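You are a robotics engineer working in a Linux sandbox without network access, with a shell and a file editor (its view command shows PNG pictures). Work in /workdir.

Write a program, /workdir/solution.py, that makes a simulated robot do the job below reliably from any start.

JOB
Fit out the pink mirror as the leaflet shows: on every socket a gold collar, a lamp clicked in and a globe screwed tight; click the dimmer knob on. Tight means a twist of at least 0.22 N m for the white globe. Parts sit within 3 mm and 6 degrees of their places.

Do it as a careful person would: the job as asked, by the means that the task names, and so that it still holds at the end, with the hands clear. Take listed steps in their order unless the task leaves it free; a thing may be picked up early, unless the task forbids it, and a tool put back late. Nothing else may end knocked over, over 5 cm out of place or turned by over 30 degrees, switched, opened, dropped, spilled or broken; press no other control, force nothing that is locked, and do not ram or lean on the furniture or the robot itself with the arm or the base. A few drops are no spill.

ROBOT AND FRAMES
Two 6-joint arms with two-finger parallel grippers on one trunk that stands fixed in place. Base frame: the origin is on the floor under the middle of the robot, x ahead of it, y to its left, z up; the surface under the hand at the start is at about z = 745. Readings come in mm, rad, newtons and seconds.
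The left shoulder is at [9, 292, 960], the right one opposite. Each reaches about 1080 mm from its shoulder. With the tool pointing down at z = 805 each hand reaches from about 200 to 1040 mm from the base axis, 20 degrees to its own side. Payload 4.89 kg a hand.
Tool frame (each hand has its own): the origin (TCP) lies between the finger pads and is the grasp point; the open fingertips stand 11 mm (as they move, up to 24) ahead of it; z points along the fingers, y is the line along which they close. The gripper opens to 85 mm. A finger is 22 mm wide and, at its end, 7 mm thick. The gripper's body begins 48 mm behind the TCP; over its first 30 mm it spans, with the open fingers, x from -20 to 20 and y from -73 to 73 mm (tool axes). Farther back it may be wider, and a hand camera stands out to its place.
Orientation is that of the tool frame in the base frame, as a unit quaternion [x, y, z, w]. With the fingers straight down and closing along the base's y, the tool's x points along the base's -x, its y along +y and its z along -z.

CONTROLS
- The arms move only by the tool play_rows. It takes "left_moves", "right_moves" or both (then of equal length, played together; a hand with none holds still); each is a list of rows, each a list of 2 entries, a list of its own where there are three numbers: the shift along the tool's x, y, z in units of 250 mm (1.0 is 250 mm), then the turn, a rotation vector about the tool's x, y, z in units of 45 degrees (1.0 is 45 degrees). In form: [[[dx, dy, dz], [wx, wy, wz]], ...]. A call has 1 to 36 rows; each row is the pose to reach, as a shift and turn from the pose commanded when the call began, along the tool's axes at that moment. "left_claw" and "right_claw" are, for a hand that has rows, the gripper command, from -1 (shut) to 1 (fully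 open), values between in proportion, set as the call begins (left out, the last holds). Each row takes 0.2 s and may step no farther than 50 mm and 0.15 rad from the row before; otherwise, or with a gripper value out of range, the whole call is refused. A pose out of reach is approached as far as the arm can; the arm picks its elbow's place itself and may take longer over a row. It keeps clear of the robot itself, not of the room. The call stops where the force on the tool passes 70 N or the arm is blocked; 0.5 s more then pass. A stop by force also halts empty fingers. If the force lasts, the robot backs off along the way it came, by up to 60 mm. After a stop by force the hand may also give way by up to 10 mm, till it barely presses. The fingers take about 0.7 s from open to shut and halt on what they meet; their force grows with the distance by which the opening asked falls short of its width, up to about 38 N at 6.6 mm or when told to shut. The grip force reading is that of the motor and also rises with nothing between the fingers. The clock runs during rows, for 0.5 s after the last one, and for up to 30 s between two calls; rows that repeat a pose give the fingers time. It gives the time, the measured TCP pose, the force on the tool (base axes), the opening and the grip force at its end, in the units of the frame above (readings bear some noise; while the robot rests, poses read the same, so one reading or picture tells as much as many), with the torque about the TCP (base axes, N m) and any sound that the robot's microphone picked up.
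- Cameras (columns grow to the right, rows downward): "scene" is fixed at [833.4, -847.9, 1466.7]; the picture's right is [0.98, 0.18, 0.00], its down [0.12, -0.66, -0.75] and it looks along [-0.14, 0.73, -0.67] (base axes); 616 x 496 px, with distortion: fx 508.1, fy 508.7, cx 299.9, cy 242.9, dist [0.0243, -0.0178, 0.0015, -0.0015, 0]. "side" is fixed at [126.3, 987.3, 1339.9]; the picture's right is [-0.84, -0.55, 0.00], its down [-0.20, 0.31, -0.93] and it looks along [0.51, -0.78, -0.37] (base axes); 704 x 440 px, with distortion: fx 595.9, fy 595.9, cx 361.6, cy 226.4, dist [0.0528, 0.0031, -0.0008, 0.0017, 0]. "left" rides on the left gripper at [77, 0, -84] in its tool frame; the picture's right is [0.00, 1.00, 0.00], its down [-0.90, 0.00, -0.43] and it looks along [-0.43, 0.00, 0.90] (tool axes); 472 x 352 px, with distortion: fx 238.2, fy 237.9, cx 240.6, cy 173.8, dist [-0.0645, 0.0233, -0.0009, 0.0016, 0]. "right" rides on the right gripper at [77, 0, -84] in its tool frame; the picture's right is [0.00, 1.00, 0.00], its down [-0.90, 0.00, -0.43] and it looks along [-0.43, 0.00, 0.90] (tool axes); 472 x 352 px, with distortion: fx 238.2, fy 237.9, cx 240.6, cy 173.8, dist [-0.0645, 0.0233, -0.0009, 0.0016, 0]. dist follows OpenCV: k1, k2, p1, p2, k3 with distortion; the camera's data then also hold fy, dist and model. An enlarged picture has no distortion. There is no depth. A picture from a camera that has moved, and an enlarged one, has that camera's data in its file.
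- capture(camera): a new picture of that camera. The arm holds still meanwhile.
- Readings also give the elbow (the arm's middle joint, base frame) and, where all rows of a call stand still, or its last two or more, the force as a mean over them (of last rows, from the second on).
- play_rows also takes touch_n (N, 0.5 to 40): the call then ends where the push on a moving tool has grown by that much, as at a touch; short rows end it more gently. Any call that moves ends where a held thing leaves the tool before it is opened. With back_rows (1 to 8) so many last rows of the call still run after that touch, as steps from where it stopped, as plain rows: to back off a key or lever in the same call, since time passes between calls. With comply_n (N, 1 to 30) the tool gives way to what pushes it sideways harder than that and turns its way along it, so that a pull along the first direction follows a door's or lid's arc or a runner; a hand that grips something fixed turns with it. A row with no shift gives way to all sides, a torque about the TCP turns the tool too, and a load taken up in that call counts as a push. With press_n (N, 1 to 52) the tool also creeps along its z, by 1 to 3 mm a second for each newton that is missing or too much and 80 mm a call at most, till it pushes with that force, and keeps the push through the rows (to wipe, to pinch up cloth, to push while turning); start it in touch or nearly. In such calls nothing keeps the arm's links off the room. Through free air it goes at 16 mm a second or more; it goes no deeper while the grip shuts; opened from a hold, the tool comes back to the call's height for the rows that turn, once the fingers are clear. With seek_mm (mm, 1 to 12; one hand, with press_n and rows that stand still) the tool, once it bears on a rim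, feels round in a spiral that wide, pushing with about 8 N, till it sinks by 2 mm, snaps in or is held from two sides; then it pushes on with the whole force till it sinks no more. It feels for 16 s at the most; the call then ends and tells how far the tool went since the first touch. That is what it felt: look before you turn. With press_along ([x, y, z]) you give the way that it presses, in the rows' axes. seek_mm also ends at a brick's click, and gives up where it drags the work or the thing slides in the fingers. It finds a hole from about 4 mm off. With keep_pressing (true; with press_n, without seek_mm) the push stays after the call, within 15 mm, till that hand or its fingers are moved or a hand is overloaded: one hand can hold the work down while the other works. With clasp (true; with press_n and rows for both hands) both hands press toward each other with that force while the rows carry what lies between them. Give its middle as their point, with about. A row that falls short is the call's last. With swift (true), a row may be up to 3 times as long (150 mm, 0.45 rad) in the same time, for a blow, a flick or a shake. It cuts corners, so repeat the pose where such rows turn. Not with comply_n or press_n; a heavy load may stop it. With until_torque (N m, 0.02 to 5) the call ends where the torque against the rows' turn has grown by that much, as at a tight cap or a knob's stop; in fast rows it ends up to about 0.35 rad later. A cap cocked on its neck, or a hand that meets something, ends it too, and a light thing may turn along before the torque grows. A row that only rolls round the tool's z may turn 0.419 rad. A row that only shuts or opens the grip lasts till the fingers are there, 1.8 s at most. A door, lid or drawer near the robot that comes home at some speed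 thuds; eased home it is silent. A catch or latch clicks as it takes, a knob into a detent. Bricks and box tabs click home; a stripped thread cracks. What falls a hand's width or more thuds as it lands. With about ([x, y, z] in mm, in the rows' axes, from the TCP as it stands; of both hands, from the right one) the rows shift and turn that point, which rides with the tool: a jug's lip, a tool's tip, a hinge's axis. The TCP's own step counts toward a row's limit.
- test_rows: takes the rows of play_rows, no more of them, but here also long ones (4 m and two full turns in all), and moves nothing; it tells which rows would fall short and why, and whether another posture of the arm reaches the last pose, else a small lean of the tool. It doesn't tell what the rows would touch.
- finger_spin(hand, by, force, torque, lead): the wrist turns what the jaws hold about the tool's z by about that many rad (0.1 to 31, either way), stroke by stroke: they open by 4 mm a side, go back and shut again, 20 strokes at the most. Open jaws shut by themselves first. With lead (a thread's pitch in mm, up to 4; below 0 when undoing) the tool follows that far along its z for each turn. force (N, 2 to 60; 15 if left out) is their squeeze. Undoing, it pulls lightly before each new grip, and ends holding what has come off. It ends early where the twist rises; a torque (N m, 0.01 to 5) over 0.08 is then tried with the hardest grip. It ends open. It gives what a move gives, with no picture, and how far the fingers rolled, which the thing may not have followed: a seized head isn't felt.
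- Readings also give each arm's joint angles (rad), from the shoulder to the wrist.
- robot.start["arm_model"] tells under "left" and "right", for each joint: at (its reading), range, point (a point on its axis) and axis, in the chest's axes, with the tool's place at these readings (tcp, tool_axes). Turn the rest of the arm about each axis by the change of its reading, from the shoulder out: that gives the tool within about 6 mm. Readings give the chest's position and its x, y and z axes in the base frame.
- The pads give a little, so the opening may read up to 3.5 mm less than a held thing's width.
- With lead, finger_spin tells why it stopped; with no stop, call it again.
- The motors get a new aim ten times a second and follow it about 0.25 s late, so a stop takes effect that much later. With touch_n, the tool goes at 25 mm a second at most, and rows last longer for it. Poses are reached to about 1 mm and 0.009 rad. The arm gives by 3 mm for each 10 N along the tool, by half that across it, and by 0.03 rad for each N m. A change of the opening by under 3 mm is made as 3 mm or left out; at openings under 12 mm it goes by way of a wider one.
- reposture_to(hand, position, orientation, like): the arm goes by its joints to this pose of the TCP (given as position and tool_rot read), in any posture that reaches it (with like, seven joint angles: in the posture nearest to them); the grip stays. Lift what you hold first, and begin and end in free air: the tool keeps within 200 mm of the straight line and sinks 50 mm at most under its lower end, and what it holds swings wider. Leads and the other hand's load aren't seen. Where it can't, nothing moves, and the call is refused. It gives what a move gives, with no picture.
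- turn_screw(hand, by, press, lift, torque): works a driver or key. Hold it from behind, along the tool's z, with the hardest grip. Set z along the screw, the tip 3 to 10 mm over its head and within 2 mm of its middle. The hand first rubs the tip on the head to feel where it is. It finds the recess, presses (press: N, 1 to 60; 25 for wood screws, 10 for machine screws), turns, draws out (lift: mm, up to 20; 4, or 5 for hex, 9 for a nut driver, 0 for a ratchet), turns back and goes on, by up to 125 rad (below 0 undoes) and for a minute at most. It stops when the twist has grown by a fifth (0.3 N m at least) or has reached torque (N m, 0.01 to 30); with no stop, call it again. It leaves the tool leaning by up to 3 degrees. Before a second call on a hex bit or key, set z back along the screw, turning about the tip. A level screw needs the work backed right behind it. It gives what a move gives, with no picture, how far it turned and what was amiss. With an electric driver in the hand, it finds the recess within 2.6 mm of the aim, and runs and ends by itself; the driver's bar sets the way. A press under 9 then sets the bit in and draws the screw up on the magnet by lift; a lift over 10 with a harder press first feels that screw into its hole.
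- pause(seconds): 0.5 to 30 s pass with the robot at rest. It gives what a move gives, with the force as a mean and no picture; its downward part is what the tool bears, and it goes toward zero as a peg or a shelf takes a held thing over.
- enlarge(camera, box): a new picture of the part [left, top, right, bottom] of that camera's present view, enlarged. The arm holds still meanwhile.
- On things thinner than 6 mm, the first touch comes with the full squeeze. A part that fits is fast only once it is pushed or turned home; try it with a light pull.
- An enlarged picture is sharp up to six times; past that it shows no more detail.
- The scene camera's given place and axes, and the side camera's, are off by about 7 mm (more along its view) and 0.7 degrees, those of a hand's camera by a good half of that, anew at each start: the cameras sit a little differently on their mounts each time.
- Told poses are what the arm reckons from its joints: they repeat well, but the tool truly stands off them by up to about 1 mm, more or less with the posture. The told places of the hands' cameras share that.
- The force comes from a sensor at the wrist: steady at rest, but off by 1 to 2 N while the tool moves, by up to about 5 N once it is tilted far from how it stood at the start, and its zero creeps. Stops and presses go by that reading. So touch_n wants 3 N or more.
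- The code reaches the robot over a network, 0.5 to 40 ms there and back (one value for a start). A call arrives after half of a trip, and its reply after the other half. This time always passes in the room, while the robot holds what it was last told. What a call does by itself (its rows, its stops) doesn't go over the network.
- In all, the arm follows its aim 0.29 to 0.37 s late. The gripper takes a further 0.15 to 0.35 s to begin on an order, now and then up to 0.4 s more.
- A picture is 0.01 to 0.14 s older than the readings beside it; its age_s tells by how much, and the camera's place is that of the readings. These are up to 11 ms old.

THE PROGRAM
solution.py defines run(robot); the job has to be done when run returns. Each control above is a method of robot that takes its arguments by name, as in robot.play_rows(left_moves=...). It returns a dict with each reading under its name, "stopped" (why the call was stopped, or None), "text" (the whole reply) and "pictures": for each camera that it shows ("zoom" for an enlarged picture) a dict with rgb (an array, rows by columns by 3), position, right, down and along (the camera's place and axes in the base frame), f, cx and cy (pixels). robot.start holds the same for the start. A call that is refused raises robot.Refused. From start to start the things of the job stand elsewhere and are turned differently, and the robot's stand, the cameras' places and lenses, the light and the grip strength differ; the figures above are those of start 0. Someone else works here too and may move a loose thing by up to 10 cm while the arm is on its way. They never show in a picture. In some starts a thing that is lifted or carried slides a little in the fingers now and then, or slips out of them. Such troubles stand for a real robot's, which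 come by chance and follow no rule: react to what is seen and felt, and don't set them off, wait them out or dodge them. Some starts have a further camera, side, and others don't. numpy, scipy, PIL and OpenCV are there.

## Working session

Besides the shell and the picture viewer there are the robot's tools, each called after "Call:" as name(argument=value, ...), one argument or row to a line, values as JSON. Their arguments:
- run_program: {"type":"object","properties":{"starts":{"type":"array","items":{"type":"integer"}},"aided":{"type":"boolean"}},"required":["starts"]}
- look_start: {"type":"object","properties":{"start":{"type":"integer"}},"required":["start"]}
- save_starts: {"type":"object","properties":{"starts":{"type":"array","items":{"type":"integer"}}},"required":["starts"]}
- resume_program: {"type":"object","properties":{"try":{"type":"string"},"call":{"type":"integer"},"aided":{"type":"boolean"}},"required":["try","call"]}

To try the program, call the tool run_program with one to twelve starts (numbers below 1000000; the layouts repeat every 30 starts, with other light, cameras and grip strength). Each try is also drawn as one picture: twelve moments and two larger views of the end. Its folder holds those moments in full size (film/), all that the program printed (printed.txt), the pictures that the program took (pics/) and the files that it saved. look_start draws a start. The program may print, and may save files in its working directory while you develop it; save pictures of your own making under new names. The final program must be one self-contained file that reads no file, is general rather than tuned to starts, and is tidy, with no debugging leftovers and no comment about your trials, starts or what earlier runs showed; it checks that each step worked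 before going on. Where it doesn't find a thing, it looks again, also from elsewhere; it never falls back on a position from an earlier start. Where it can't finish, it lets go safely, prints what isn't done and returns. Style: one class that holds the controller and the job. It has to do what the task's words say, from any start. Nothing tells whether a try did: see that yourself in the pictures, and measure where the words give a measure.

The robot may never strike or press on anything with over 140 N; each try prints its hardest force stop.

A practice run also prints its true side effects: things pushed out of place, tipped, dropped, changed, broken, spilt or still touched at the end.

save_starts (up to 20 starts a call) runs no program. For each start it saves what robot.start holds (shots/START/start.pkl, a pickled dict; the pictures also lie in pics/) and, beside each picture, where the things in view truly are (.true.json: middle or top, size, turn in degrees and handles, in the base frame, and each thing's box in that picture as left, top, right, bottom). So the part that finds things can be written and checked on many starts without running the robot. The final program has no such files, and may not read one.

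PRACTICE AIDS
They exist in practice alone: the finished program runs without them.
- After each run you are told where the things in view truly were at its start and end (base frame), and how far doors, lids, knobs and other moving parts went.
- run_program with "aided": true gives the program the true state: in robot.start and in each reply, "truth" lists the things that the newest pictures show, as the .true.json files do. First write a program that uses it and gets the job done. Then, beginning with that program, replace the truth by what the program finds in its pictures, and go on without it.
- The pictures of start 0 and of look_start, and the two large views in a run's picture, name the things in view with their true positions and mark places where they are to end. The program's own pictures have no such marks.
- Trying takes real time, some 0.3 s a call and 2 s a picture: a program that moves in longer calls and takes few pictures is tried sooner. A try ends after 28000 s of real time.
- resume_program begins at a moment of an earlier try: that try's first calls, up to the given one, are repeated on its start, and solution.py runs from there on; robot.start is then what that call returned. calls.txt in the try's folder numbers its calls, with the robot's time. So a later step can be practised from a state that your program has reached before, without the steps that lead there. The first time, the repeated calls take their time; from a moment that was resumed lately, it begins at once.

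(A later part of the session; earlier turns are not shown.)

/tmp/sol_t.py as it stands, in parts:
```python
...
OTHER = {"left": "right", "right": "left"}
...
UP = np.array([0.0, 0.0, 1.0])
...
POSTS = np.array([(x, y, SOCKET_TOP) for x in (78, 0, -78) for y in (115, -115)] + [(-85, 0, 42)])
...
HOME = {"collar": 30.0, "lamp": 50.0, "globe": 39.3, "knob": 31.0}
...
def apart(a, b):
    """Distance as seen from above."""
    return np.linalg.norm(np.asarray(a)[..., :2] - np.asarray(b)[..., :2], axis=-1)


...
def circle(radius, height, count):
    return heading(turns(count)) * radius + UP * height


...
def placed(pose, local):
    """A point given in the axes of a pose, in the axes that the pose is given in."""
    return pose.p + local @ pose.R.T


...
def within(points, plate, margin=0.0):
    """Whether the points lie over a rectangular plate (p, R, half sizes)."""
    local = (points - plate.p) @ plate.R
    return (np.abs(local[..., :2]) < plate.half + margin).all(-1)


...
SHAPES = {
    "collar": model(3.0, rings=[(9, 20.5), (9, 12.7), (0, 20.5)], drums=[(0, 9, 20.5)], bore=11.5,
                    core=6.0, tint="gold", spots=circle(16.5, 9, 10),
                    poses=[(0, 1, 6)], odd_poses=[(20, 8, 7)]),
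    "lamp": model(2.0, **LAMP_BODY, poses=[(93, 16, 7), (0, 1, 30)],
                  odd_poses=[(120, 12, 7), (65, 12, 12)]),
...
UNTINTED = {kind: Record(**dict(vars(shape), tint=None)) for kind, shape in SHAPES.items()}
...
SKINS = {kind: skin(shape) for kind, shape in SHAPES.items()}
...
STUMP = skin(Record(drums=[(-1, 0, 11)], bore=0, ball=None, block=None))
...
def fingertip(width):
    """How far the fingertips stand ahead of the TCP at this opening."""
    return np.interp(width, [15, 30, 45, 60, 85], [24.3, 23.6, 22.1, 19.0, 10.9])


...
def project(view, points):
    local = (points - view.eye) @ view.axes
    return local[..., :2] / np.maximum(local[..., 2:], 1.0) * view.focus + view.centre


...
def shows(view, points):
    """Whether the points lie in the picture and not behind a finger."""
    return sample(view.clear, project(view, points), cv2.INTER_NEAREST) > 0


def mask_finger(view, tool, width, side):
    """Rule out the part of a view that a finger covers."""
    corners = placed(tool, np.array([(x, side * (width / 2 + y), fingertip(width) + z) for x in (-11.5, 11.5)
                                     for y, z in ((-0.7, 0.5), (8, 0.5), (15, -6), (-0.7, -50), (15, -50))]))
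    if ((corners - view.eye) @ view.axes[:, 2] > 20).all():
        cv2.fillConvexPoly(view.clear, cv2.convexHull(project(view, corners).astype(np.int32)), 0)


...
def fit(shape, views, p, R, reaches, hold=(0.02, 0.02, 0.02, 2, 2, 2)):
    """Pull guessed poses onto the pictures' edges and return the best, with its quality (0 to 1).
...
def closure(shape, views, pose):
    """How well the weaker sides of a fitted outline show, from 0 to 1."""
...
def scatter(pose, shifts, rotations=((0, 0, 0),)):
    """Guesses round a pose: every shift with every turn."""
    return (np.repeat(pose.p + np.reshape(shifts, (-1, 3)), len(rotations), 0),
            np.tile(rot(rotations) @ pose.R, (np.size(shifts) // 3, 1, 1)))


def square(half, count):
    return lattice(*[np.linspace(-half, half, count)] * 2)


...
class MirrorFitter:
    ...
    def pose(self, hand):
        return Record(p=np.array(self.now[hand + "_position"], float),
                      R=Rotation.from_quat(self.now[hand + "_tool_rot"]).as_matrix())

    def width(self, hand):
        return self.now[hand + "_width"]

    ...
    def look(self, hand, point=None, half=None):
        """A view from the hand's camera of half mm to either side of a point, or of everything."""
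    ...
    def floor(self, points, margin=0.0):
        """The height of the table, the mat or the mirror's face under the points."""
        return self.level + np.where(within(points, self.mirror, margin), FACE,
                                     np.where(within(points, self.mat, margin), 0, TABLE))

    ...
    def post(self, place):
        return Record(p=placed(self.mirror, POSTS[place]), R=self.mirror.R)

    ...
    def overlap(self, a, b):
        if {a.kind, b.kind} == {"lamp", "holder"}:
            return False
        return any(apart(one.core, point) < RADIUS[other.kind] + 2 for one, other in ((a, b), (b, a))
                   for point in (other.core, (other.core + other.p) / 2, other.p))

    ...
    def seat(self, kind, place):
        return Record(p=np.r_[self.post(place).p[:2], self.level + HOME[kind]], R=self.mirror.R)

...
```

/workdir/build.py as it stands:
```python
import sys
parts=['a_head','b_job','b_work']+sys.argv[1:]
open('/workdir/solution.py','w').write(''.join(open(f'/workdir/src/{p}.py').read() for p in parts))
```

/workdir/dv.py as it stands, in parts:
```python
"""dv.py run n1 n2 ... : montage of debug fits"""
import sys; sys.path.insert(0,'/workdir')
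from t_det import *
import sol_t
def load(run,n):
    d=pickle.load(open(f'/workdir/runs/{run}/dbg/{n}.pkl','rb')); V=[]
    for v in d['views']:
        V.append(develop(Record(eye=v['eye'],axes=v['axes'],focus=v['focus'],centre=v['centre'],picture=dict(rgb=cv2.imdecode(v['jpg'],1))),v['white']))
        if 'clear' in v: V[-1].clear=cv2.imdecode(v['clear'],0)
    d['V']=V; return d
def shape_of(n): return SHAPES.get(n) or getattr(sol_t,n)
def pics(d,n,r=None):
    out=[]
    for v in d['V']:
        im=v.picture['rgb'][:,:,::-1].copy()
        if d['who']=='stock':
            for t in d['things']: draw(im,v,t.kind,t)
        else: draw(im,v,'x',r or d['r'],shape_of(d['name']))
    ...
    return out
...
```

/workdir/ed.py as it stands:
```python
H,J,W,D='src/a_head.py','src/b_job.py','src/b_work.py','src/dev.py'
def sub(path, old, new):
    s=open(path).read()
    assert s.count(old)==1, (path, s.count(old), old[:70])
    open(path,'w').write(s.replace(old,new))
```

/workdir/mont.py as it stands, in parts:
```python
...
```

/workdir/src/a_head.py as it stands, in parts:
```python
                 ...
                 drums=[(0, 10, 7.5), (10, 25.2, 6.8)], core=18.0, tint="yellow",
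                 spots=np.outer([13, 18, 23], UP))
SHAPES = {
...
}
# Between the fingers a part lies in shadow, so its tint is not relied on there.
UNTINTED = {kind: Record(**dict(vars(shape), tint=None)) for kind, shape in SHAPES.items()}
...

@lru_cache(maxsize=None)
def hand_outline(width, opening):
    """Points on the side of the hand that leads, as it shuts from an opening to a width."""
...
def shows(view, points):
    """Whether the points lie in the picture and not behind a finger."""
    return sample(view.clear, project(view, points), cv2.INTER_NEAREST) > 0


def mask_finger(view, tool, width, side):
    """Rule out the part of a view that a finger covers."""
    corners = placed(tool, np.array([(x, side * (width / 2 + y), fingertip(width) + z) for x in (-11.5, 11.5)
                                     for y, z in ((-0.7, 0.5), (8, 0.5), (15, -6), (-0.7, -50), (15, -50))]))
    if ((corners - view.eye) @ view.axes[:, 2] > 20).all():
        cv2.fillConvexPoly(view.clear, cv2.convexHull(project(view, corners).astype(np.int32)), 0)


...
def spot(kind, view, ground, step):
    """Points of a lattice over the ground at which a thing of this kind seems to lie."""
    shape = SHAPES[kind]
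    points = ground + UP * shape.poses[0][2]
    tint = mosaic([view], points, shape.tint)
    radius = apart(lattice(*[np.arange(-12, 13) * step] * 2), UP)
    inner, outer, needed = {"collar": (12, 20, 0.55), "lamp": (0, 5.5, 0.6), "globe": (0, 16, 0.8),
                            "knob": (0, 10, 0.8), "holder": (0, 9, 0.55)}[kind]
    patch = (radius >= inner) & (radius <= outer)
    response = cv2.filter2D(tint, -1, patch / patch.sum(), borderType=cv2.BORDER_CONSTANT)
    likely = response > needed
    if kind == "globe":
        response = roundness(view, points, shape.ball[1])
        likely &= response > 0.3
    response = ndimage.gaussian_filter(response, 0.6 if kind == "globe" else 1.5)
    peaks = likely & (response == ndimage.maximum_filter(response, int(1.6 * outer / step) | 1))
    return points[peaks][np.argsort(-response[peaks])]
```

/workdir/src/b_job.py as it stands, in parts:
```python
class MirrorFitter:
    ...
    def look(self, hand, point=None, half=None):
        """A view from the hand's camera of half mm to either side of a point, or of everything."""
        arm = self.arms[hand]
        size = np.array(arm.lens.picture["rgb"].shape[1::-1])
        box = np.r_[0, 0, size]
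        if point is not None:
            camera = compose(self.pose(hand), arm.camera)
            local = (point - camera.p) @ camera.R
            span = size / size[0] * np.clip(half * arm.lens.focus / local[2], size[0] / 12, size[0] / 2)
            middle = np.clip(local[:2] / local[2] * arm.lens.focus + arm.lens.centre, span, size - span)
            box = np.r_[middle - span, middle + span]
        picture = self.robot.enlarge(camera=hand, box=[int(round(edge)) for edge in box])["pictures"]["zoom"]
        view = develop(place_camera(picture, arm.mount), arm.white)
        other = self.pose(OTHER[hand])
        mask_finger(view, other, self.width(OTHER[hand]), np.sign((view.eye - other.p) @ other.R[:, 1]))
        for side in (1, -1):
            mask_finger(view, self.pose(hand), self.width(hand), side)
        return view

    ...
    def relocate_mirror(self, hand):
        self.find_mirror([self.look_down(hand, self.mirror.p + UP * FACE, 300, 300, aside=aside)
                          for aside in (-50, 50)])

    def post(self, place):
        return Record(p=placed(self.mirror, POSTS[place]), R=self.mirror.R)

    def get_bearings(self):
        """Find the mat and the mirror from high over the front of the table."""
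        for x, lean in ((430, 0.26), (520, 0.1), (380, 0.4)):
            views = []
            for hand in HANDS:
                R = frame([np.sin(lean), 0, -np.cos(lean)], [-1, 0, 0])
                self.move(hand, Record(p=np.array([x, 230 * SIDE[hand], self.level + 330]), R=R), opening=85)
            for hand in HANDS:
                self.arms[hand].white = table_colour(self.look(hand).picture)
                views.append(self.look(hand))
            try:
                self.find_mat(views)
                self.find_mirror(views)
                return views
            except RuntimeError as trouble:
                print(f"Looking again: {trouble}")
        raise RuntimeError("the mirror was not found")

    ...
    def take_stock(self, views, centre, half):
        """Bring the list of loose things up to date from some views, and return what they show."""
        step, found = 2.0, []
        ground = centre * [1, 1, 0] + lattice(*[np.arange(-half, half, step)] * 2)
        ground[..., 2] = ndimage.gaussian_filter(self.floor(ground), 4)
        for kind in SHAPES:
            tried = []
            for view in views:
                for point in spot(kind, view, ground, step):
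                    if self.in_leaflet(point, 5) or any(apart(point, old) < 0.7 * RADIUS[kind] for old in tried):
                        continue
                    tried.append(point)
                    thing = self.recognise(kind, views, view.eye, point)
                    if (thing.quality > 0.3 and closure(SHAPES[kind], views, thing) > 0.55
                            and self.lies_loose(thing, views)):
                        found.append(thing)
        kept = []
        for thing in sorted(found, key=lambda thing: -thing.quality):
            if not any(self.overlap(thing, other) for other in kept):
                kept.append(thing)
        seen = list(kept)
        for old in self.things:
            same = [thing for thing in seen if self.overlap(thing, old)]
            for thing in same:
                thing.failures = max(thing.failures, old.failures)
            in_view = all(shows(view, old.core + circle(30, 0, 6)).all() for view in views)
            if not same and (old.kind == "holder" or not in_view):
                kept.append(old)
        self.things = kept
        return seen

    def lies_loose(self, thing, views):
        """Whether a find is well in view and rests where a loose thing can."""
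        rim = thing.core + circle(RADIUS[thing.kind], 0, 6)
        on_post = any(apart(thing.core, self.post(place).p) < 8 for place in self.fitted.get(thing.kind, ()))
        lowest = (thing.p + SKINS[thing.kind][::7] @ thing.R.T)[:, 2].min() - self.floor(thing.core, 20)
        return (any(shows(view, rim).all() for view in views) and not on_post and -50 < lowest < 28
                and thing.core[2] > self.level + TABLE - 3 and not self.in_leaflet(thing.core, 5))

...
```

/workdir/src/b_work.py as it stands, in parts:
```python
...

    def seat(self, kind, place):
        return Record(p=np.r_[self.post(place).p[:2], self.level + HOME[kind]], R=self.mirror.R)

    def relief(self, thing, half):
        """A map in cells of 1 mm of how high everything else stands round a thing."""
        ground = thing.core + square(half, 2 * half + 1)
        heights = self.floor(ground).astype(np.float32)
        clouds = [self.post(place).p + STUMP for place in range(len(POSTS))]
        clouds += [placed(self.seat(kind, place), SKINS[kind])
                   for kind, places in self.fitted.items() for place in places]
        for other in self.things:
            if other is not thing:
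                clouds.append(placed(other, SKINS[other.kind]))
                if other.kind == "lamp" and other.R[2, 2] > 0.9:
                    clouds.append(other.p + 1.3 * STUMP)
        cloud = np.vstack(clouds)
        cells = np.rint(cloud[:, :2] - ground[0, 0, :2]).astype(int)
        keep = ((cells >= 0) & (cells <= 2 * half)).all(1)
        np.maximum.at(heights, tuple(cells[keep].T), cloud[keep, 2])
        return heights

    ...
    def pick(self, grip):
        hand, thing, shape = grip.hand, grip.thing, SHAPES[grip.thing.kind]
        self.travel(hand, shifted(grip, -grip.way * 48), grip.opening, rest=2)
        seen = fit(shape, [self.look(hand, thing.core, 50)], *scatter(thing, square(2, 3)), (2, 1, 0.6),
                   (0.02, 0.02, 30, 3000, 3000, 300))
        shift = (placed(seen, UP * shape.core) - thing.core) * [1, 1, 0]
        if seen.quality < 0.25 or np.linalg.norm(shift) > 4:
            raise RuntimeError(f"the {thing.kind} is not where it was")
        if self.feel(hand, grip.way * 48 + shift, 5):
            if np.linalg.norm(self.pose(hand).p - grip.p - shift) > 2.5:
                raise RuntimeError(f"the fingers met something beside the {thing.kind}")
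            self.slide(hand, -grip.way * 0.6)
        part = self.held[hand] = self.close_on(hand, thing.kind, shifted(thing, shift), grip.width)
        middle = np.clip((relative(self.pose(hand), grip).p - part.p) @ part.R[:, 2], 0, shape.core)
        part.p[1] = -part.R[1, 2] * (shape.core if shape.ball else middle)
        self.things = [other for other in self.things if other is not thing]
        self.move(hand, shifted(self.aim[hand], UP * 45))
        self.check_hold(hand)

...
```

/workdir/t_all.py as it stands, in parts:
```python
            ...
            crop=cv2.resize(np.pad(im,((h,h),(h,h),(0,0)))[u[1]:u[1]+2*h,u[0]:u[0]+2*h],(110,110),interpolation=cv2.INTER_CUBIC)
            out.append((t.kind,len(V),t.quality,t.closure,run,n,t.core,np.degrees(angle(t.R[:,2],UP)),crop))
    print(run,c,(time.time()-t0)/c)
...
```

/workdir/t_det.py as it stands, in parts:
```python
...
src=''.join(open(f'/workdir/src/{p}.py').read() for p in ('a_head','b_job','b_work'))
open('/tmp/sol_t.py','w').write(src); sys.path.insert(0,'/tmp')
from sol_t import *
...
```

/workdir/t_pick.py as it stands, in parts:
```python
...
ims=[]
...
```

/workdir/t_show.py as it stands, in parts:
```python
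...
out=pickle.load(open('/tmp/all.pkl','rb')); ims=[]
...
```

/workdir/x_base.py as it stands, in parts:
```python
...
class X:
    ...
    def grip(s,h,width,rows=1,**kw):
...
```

View /workdir/v/a.png

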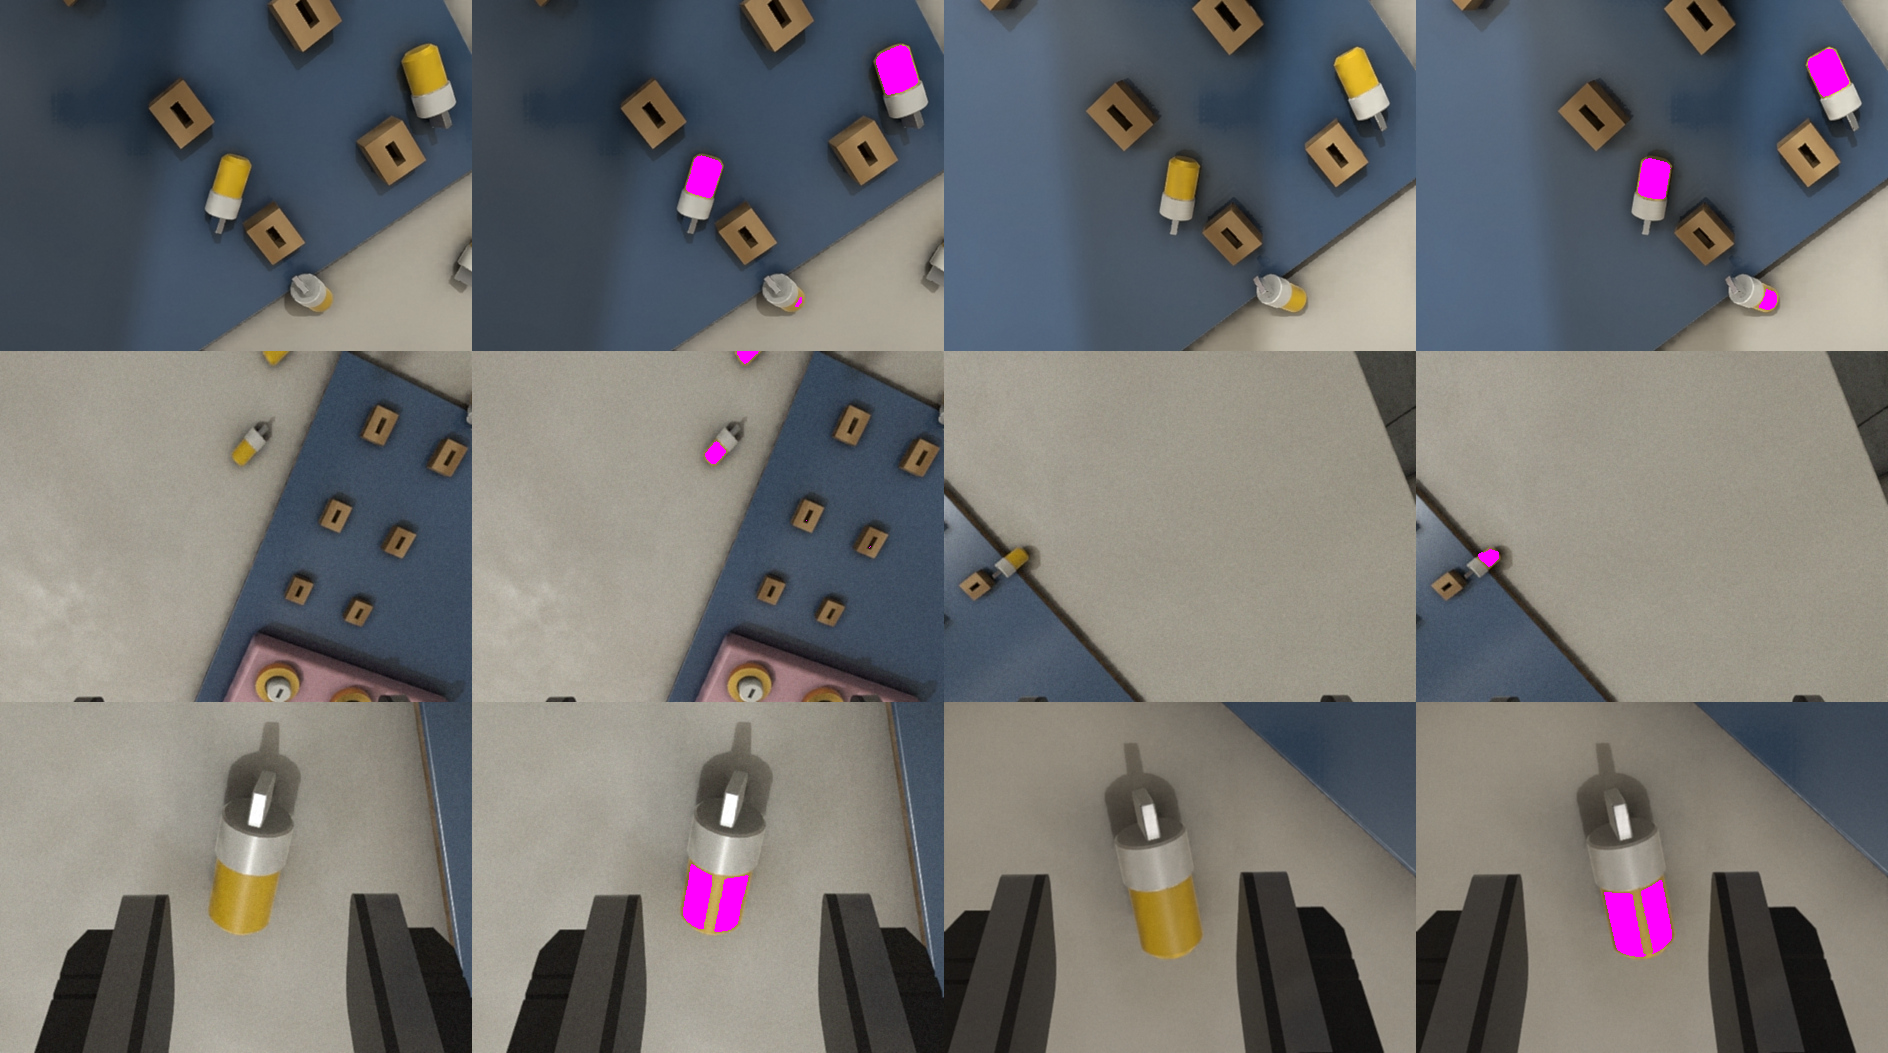

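```bash
cd /workdir; cat > /tmp/e.py <<'E'
import sys; sys.path.insert(0,'/workdir')
from ed import *
sub(H,'spots=np.outer([13, 18, 23], UP))','spots=circle(4, 23, 6))')
sub(H,'"lamp": (0, 5.5, 0.6)','"lamp": (0, 5.5, 0.45)')
sub(H,'''def mask_finger(view, tool, width, side):
    """Rule out the part of a view that a finger covers."""
    corners = placed(tool, np.array([(x, side * (width / 2 + y), fingertip(width) + z) for x in (-11.5, 11.5)
                                     for y, z in ((-0.7, 0.5), (8, 0.5), (15, -6), (-0.7, -50), (15, -50))]))
    if ((corners - view.eye) @ view.axes[:, 2] > 20).all():
        cv2.fillConvexPoly(view.clear, cv2.convexHull(project(view, corners).astype(np.int32)), 0)
''','''def mask_out(view, corners):
    """Rule out the part of a view that the body with these corners covers."""
    if ((corners - view.eye) @ view.axes[:, 2] > 20).all():
        cv2.fillConvexPoly(view.clear, cv2.convexHull(project(view, corners).astype(np.int32)), 0)
''')
sub(H,'''@lru_cache(maxsize=None)
def hand_outline''','''def finger_corners(width, side):
    profile = ((-0.7, 0.5), (8, 0.5), (15, -6), (-0.7, -50), (15, -50))
    return np.array([(x, side * (width / 2 + y), fingertip(width) + z)
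                     for x in (-11.5, 11.5) for y, z in profile])


@lru_cache(maxsize=None)
def hand_outline''')
sub(H,'''"""Whether the points lie in the picture and not behind a finger."""''','''"""Whether the points lie in the picture and are not masked out."""''')
sub(H,'''# Between the fingers a part lies in shadow, so its tint is not relied on there.''','''# Close to the fingers, shadows and highlights spoil a part's tint.''')
sub(J,'''        mask_finger(view, other, self.width(OTHER[hand]), np.sign((view.eye - other.p) @ other.R[:, 1]))
        for side in (1, -1):
            mask_finger(view, self.pose(hand), self.width(hand), side)
''','''        nearer = np.sign((view.eye - other.p) @ other.R[:, 1])
        for owner, side in ((hand, 1), (hand, -1), (OTHER[hand], nearer)):
            mask_out(view, placed(self.pose(owner), finger_corners(self.width(owner), side)))
''')
sub(J,'''        ground[..., 2] = ndimage.gaussian_filter(self.floor(ground), 4)
''','''        ground[..., 2] = ndimage.gaussian_filter(self.floor(ground), 4)
        for body in self.fixtures():
            for view in views:
                mask_out(view, body[::5])
''')
sub(J,'''        seen = list(kept)
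        for old in self.things:
            same = [thing for thing in seen if self.overlap(thing, old)]
            for thing in same:
                thing.failures = max(thing.failures, old.failures)
            in_view = all(shows(view, old.core + circle(30, 0, 6)).all() for view in views)
            if not same and (old.kind == "holder" or not in_view):
                kept.append(old)
''','''        seen = list(kept)
        for old in self.things:
            same = [thing for thing in seen if self.overlap(thing, old)]
            for thing in same:
                thing.failures = max(thing.failures, old.failures)
            if not same and (old.kind == "holder" or apart(old.core, centre) > 30):
                kept.append(old)
''')
sub(J,'''        on_post = any(apart(thing.core, self.post(place).p) < 8 for place in self.fitted.get(thing.kind, ()))
''','')
sub(J,'''        return (any(shows(view, rim).all() for view in views) and not on_post and -50 < lowest < 28
''','''        return (any(shows(view, rim).sum() >= 5 for view in views) and -50 < lowest < 28
''')
sub(J,'''    def get_bearings(self):''','''    def seat(self, kind, place):
        return Record(p=np.r_[self.post(place).p[:2], self.level + HOME[kind]], R=self.mirror.R)

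    def fixtures(self):
        """Points on each of the posts and the parts that have been fitted to them."""
        return ([self.post(place).p + STUMP * (1 if place < 6 else 0.3) for place in range(len(POSTS))]
                + [placed(self.seat(kind, place), SKINS[kind])
                   for kind, places in self.fitted.items() for place in places])

    def get_bearings(self):''')
sub(W,'''    def seat(self, kind, place):
        return Record(p=np.r_[self.post(place).p[:2], self.level + HOME[kind]], R=self.mirror.R)

''','')
sub(W,'''        clouds = [self.post(place).p + STUMP for place in range(len(POSTS))]
        clouds += [placed(self.seat(kind, place), SKINS[kind])
                   for kind, places in self.fitted.items() for place in places]
''','''        clouds = self.fixtures()
''')
sub(J,'''                          for aside in (-50, 50)])
''','''                          for aside in (-50, 50)])
        self.things = [thing for thing in self.things if not within(thing.core, self.mirror)]
''')
sub(W,'''        hand, thing, shape = grip.hand, grip.thing, SHAPES[grip.thing.kind]''','''        hand, thing, shape = grip.hand, grip.thing, UNTINTED[grip.thing.kind]''')
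sub(W,'''        seen = fit(shape, [self.look(hand, thing.core, 50)], *scatter(thing, square(2, 3)), (2, 1, 0.6),
                   (0.02, 0.02, 30, 3000, 3000, 300))
''','''        views = [self.look(hand, thing.core, 50)]
        seen = fit(shape, views, *scatter(thing, square(2, 3)), (2, 1, 0.6),
                   (0.02, 0.02, 30, 3000, 3000, 300))
''')
sub(W,'''        if seen.quality < 0.25 or np.linalg.norm(shift) > 4:''','''        if seen.quality < 0.25 or closure(shape, views, seen) < 0.3 or np.linalg.norm(shift) > 4:''')
E
python3 /tmp/e.py
sed -i 's/t.quality,t.closure,run/t.quality,closure(SHAPES[t.kind],V,t),run/' t_all.py
sed -i 's/if not m or m\[2\]==.collar.: continue/if not m or m[2]=="lamp": continue/' t_pick.py
(python3 t_pick.py 014_start2 013_start0 015_start33 | cut -c1-120) & time python3 t_all.py 015_start33 016_start36 014_start2; wait
python3 t_show.py 32 lamp knob globe collar
```

```text
014_start2 14 old 0.75 new 0.74 c0.88 [0.1 0.1 0. ] ctl 0.07/0.03 0.06/0.05 0.06/0.01 0.04/0.02
014_start2 19 old 0.63 new 0.63 c0.83 [-0.3 -0.  -0. ] ctl 0.04/0.03 0.07/0.02 0.04/0.03 0.04/0.03
014_start2 37 old 0.90 new 0.90 c0.98 [ 0.2 -0.1  0. ] ctl 0.06/0.02 0.07/0.05 0.12/0.05 0.04/0.02
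014_start2 42 old 0.43 new 0.44 c0.85 [ 0.7  0.  -0.1] ctl 0.05/0.02 0.05/0.04 0.05/0.03 0.03/0.02
014_start2 49 old 0.63 new 0.63 c0.83 [-0.1  0.1 -0. ] ctl 0.05/0.03 0.15/0.21 0.16/0.02 0.16/0.02
013_start0 14 old 0.62 new 0.62 c0.88 [-0.3 -0.1 -0. ] ctl 0.06/0.02 0.05/0.03 0.04/0.01 0.06/0.02
013_start0 19 old 0.74 new 0.73 c0.91 [ 0.1 -0.2  0. ] ctl 0.06/0.01 0.05/0.03 0.05/0.02 0.07/0.05
013_start0 21 old 0.69 new 0.69 c0.83 [-0.5 -0.1  0. ] ctl 0.09/0.05 0.05/0.03 0.05/0.03 0.05/0.02
013_start0 51 old 0.90 new 0.90 c0.95 [ 0.1  0.3 -0. ] ctl 0.03/0.01 0.09/0.02 0.07/0.05 0.03/0.02
013_start0 55 old 0.37 new 0.37 c0.65 [ 1.7  0.2 -0.2] ctl 0.08/0.04 0.06/0.03 0.06/0.04 0.06/0.03
013_start0 62 old 0.77 new 0.78 c0.91 [0.1 0.4 0. ] ctl 0.06/0.03 0.06/0.03 0.10/0.05 0.10/0.02
013_start0 66 old 0.84 new 0.84 c0.91 [-0.2 -0.   0. ] ctl 0.07/0.03 0.05/0.03 0.10/0.04 0.07/0.02
013_start0 70 old 0.82 new 0.81 c0.90 [0.1 0.1 0. ] ctl 0.07/0.04 0.04/0.03 0.09/0.05 0.08/0.02
013_start0 74 old 0.72 new 0.72 c0.89 [-0.1  0.4  0. ] ctl 0.05/0.04 0.05/0.02 0.08/0.03 0.11/0.03
013_start0 78 old 0.22 new 0.23 c0.46 [-2.  -0.6 -0. ] ctl 0.05/0.01 0.07/0.02 0.07/0.02 0.07/0.01
013_start0 81 old 0.67 new 0.68 c0.93 [-0.3  0.2 -0.1] ctl 0.04/0.03 0.04/0.02 0.09/0.04 0.09/0.03
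013_start0 83 old 0.46 new 0.46 c0.72 [ 0.5 -0.2 -0.4] ctl 0.10/0.01 0.08/0.02 0.02/0.02 0.06/0.01
013_start0 111 old 0.35 new 0.35 c0.51 [ 1.6 -1.1 -0. ] ctl 0.05/0.03 0.05/0.03 0.06/0.04 0.09/0.07
015_start33 14 old 0.78 new 0.79 c0.92 [ 0.4  0.3 -0. ] ctl 0.05/0.02 0.10/0.04 0.04/0.01 0.05/0.03
015_start33 19 old 0.62 new 0.62 c0.83 [-0.4  0.1 -0. ] ctl 0.06/0.03 0.06/0.04 0.05/0.04 0.06/0.04
015_start33 24 old 0.69 new 0.69 c0.85 [-0.   0.1 -0. ] ctl 0.09/0.03 0.08/0.05 0.13/0.03 0.10/0.10
015_start33 29 old 0.55 new 0.55 c0.81 [ 0.6 -0.6  0. ] ctl 0.06/0.04 0.07/0.04 0.05/0.05 0.05/0.04
015_start33 34 old 0.68 new 0.67 c0.82 [-0.4  0.1 -0. ] ctl 0.10/0.03 0.20/0.07 0.06/0.04 0.05/0.03
015_start33 39 old 0.67 new 0.67 c0.82 [-0.1  0.3  0. ] ctl 0.06/0.03 0.06/0.03 0.04/0.03 0.07/0.03
lamp 63 [0.73 0.82 0.9 ]
knob 38 [0.12 0.24 0.83]
globe 78 [0.11 0.85 0.98]
collar 55 [0.88 0.96 0.99]Traceback (most recent call last):
  File "/workdir/t_all.py", line 3, in <module>
    from dv import *
  File "/workdir/dv.py", line 3, in <module>
    from t_det import *
  File "/workdir/t_det.py", line 8, in <module>
    np.set_printoptions(precision=1,suppress=True,linewidth=200)
    ^^
NameError: name 'np' is not defined

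real	0m0.246s
user	0m0.180s
sys	0m0.016s
```

View /workdir/v/a.png

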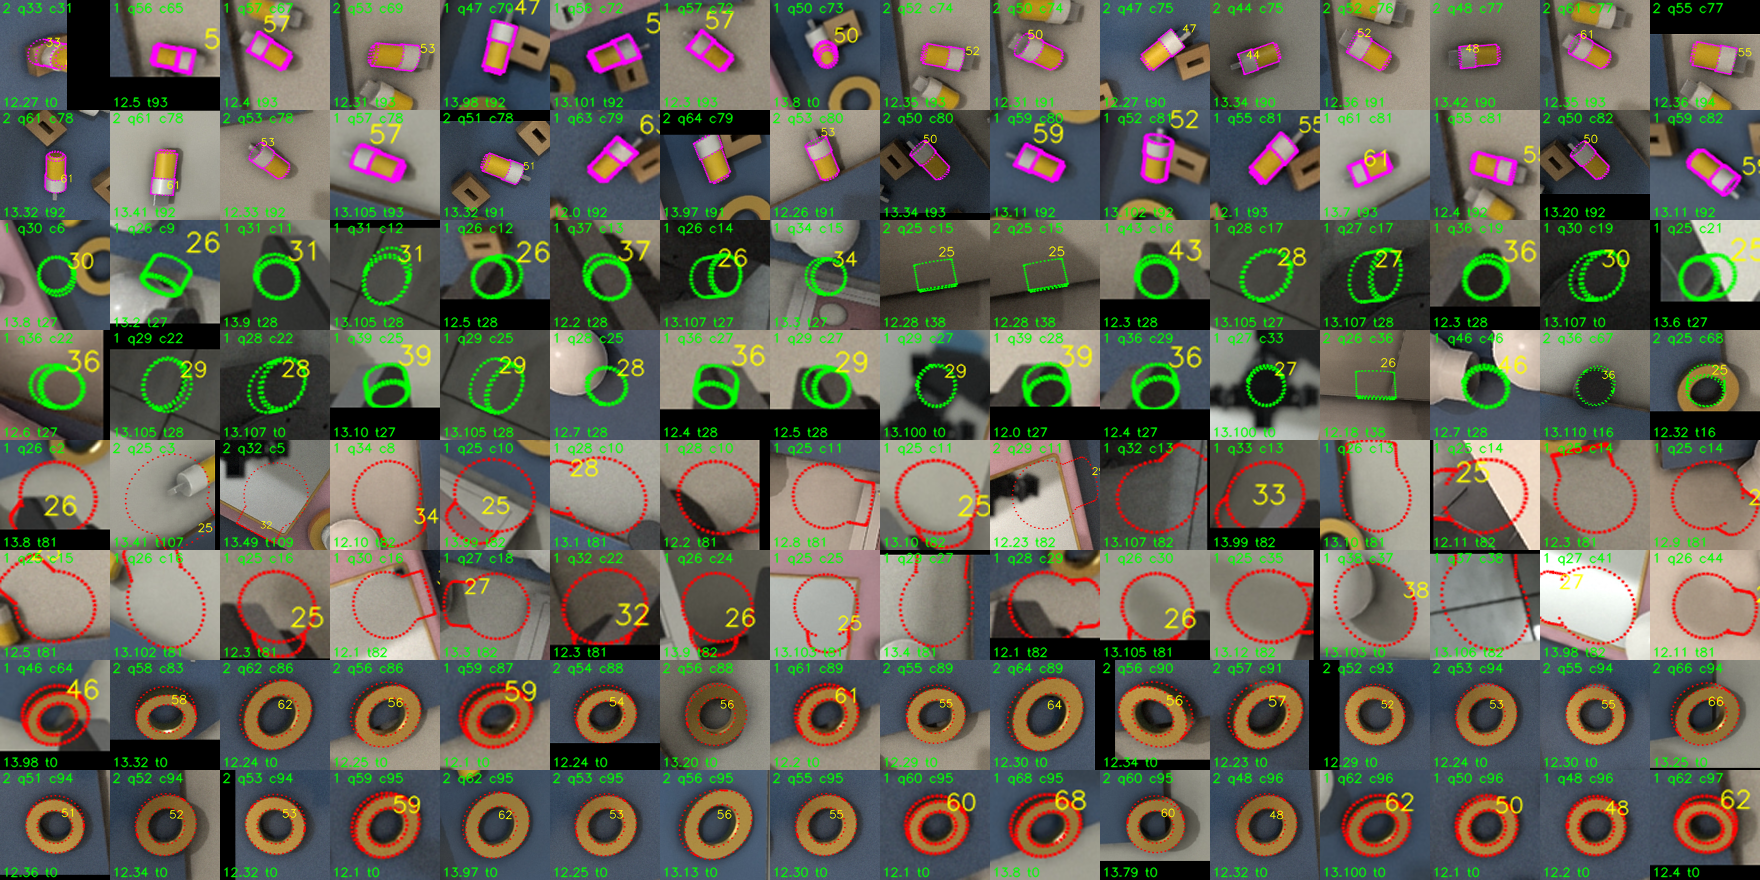

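```bash
cd /workdir; sed -i "s#open('/tmp/sol_t.py','w').write(src); sys.path.insert(0,'/tmp')#os.makedirs(f'/tmp/s{os.getpid()}',exist_ok=True); open(f'/tmp/s{os.getpid()}/sol_t.py','w').write(src); sys.path.insert(0,f'/tmp/s{os.getpid()}')#" t_det.py; time python3 t_all.py 015_start33 016_start36 014_start2; python3 t_show.py 32 lamp knob globe collar
python3 - <<'E'
import pickle,numpy as np
out=pickle.load(open('/tmp/all.pkl','rb'))
for run in sorted({o[4] for o in out}):
  for kind in ('lamp','knob','globe','collar'):
    C=[]
    for o in out:
        if o[4]==run and o[0]==kind:
            for c in C:
                if np.linalg.norm(c[0][:2]-o[6][:2])<12: c[1]+=1; break
            else: C.append([o[6],1])
    print(run,kind,' '.join('%s*%d'%(str(c[0].round().astype(int)).replace('  ',' '),c[1]) for c in C))
E
```

```text
015_start33 94 0.5976133524103368
016_start36 58 0.5326546553907723
014_start2 19 0.5591487884521484
lamp 122 [0.73 0.8  0.91]
knob 13 [0.88 0.94 0.97]
globe 70 [0.86 0.97 0.99]
collar 59 [0.88 0.95 0.98]
014_start2 lamp [604 141 752]*3 [711 158 761]*3 [725 253 784]*3 [971 264 751]*1 [740 320 751]*2 [709 315 751]*3
014_start2 knob [ 642 -366 761]*2
014_start2 globe [ 775 -291 784]*2 [ 771 -379 776]*1 [ 836 -276 776]*2 [ 931 -394 775]*3 [ 798 -449 776]*1 [ 758 -529 766]*1
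014_start2 collar [927 173 759]*2 [880 110 760]*3 [813 174 760]*4 [806 110 760]*2 [886 276 760]*2 [805 254 760]*2
015_start33 lamp [535 284 761]*9 [498 113 752]*4 [623 270 761]*5 [626 306 784]*3 [543 379 752]*3 [629 351 752]*10 [473 251 750]*21 [471 324 750]*14 [472 101 751]*1
015_start33 knob [ 579 -388 762]*8
015_start33 globe [ 674 -240 785]*4 [ 748 -360 776]*11 [ 759 -241 785]*8 [ 816 -339 776]*11 [ 751 -480 767]*7 [ 680 -373 777]*4
015_start33 collar [823 241 759]*6 [780 163 760]*4 [740 240 760]*3 [684 172 760]*2 [812 337 760]*3 [673 318 760]*2
016_start36 lamp [614 213 761]*6 [745 176 761]*6 [521 126 752]*3 [754 217 761]*7 [902 255 752]*5 [638 272 761]*3 [520 282 751]*1 [524 210 753]*6
016_start36 knob [ 614 -419 762]*3
016_start36 globe [ 724 -289 785]*5 [ 740 -353 776]*1 [ 810 -289 785]*4 [ 916 -342 767]*1 [ 794 -453 776]*2 [ 861 -485 767]*2
016_start36 collar [829 184 760]*5 [830 113 760]*4 [755 112 760]*2 [899 200 750]*6 [831 256 760]*4 [743 274 760]*2 [523 203 751]*1
real	1m38.127s
user	1m33.956s
sys	0m7.827s
```

View /workdir/v/a.png

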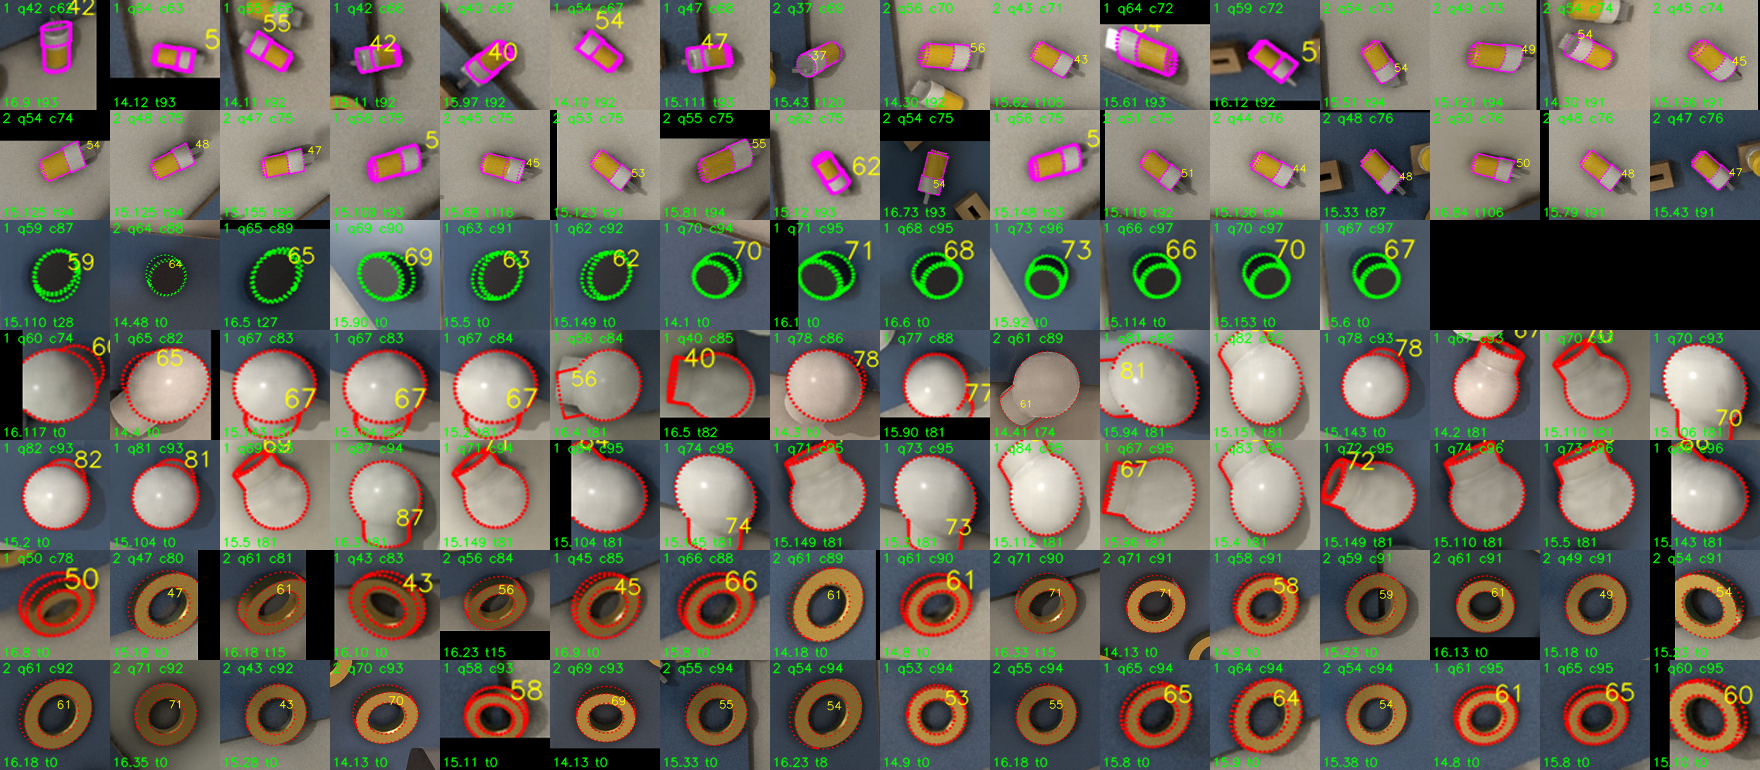

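```bash
cd /workdir; python3 build.py dev d_full; python3 -c "import ast;ast.parse(open('solution.py').read())"
```

```text
(no output)
```

Call:
run_program(
  starts=[43],
)

```text
start 43: the program ran to its end; ended at 1280 s after 740 calls; force stops 8, the hardest at 84 N; side effects: none; picture: runs/017_start43/film.png
truly, at the start (base frame, mm): pink vanity mirror middle [605.0, 60.0, 779.0], turned -90.0 degrees; gold collar middle [716.0, 448.0, 756.0], turned 67.0 degrees; gold collar middle [751.0, 358.0, 758.0], turned -175.0 degrees; gold collar middle [756.0, 166.0, 758.0], turned 166.0 degrees; gold collar middle [586.0, 371.0, 758.0], turned -179.0 degrees; gold collar middle [656.0, 333.0, 758.0], turned -90.0 degrees; gold collar middle [654.0, 276.0, 758.0], turned -99.0 degrees; yellow lamp capsule middle [795.0, 310.0, 758.0], turned -21.0 degrees; white globe middle [720.0, -130.0, 775.0], turned -138.0 degrees; yellow lamp capsule middle [613.0, 425.0, 761.0], turned 77.0 degrees; white globe middle [783.0, -232.0, 775.0], turned 180.0 degrees; yellow lamp capsule middle [575.0, 232.0, 761.0], turned -99.0 degrees; white globe middle [804.0, -325.0, 767.0], turned 79.0 degrees; yellow lamp capsule middle [494.0, 339.0, 761.0], turned -29.0 degrees; white globe middle [627.0, -123.0, 775.0], turned 89.0 degrees; yellow lamp capsule middle [440.0, 449.0, 752.0], turned -3.0 degrees
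truly, at the end (base frame, mm): pink vanity mirror middle [605.0, 60.0, 779.0], turned -90.0 degrees; gold collar middle [526.0, 175.0, 788.0], turned 12.0 degrees; gold collar middle [683.0, 174.0, 788.0], turned -167.0 degrees; gold collar middle [682.0, -55.0, 788.0], turned 173.0 degrees; gold collar middle [528.0, -55.0, 788.0], turned -121.0 degrees; gold collar middle [605.0, -55.0, 788.0], turned -28.0 degrees; gold collar middle [604.0, 175.0, 788.0], turned -77.0 degrees; yellow lamp capsule middle [683.0, 175.0, 814.0], turned 91.0 degrees; white globe middle [720.0, -130.0, 775.0], turned -138.0 degrees; yellow lamp capsule middle [683.0, -55.0, 814.0], turned 91.0 degrees; white globe middle [783.0, -232.0, 775.0], turned 180.0 degrees; yellow lamp capsule middle [605.0, -55.0, 814.0], turned 91.0 degrees; white globe middle [804.0, -325.0, 767.0], turned 79.0 degrees; yellow lamp capsule middle [426.0, 349.0, 752.0], turned -26.0 degrees; white globe middle [627.0, -123.0, 775.0], turned 89.0 degrees; yellow lamp capsule middle [440.0, 449.0, 752.0], turned -3.0 degrees
 hand was stopped: stopped in row 1 (left hand): the arm was blocked (hand on the other arm); the commanded pose is now the measured one
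Mishap: the right hand fell short of its goal
Mishap: the right hand was stopped: stopped in row 21 (left hand): the force on the tool passed its limit at 77 N (the readings are from after the stop) (hand on the other arm); the commanded pose is now the measured one
Mishap: the right hand fell short of its goal
Mishap: the right hand fell short of its goal
Mishap: the right hand fell short of its goal
Mishap: the right hand fell short of its goal
Mishap: the right hand was stopped: stopped in row 7 (left hand): the force on the tool passed its limit at 70 N (the readings are from after the stop) (hand on the other arm); the commanded pose is now the measured one
Mishap: the right hand fell short of its goal
Mishap: the right hand was stopped: stopped in row 25 (left hand): the force on the tool passed its limit at 74 N (the readings are from after the stop) (hand on the other arm); the commanded pose is now the measured one
Mishap: the right hand fell short of its goal
Mishap: the left hand did not get the lamp
Mishap: the left hand did not get the lamp
Mishap: the fingers met something beside the lamp
Mishap: the right hand was stopped: stopped in row 2 (right hand): the force on the tool passed its limit at 84 N (the readings are from after the stop) (hand on the other arm); the commanded pose is now the measured one
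Mishap: the right hand fell short of its goal
Mishap: the right hand fell short of its goal
Mishap: the right hand fell short of its goal
Mishap: the right hand was stopped: stopped in row 25 (left hand): the force on the tool passed its limit at 74 N (the readings are from after the stop) (hand on the other arm); the commanded pose is now the measured one
Mishap: the right hand fell short of its goal
Mishap: the right hand fell short of its goal
Mishap: the right hand fell short of its goal
Mishap: the right hand was stopped: stopped in row 6 (left hand): the force on the tool passed its limit at 78 N (the readings are from after the stop) (hand on the other arm); the commanded pose is now the measured one
Mishap: the left hand did not get the lamp
Mishap: the right hand fell short of its goal
Mishap: the right hand fell short of its goal
Mishap: the right hand fell short of its goal
Not done: 0 collar(s), 3 lamp(s), 6 globe(s), 1 knob(s) still to fit, 0 globe(s) not tight.
sim 1280.3 real 1645 mishaps 33
```

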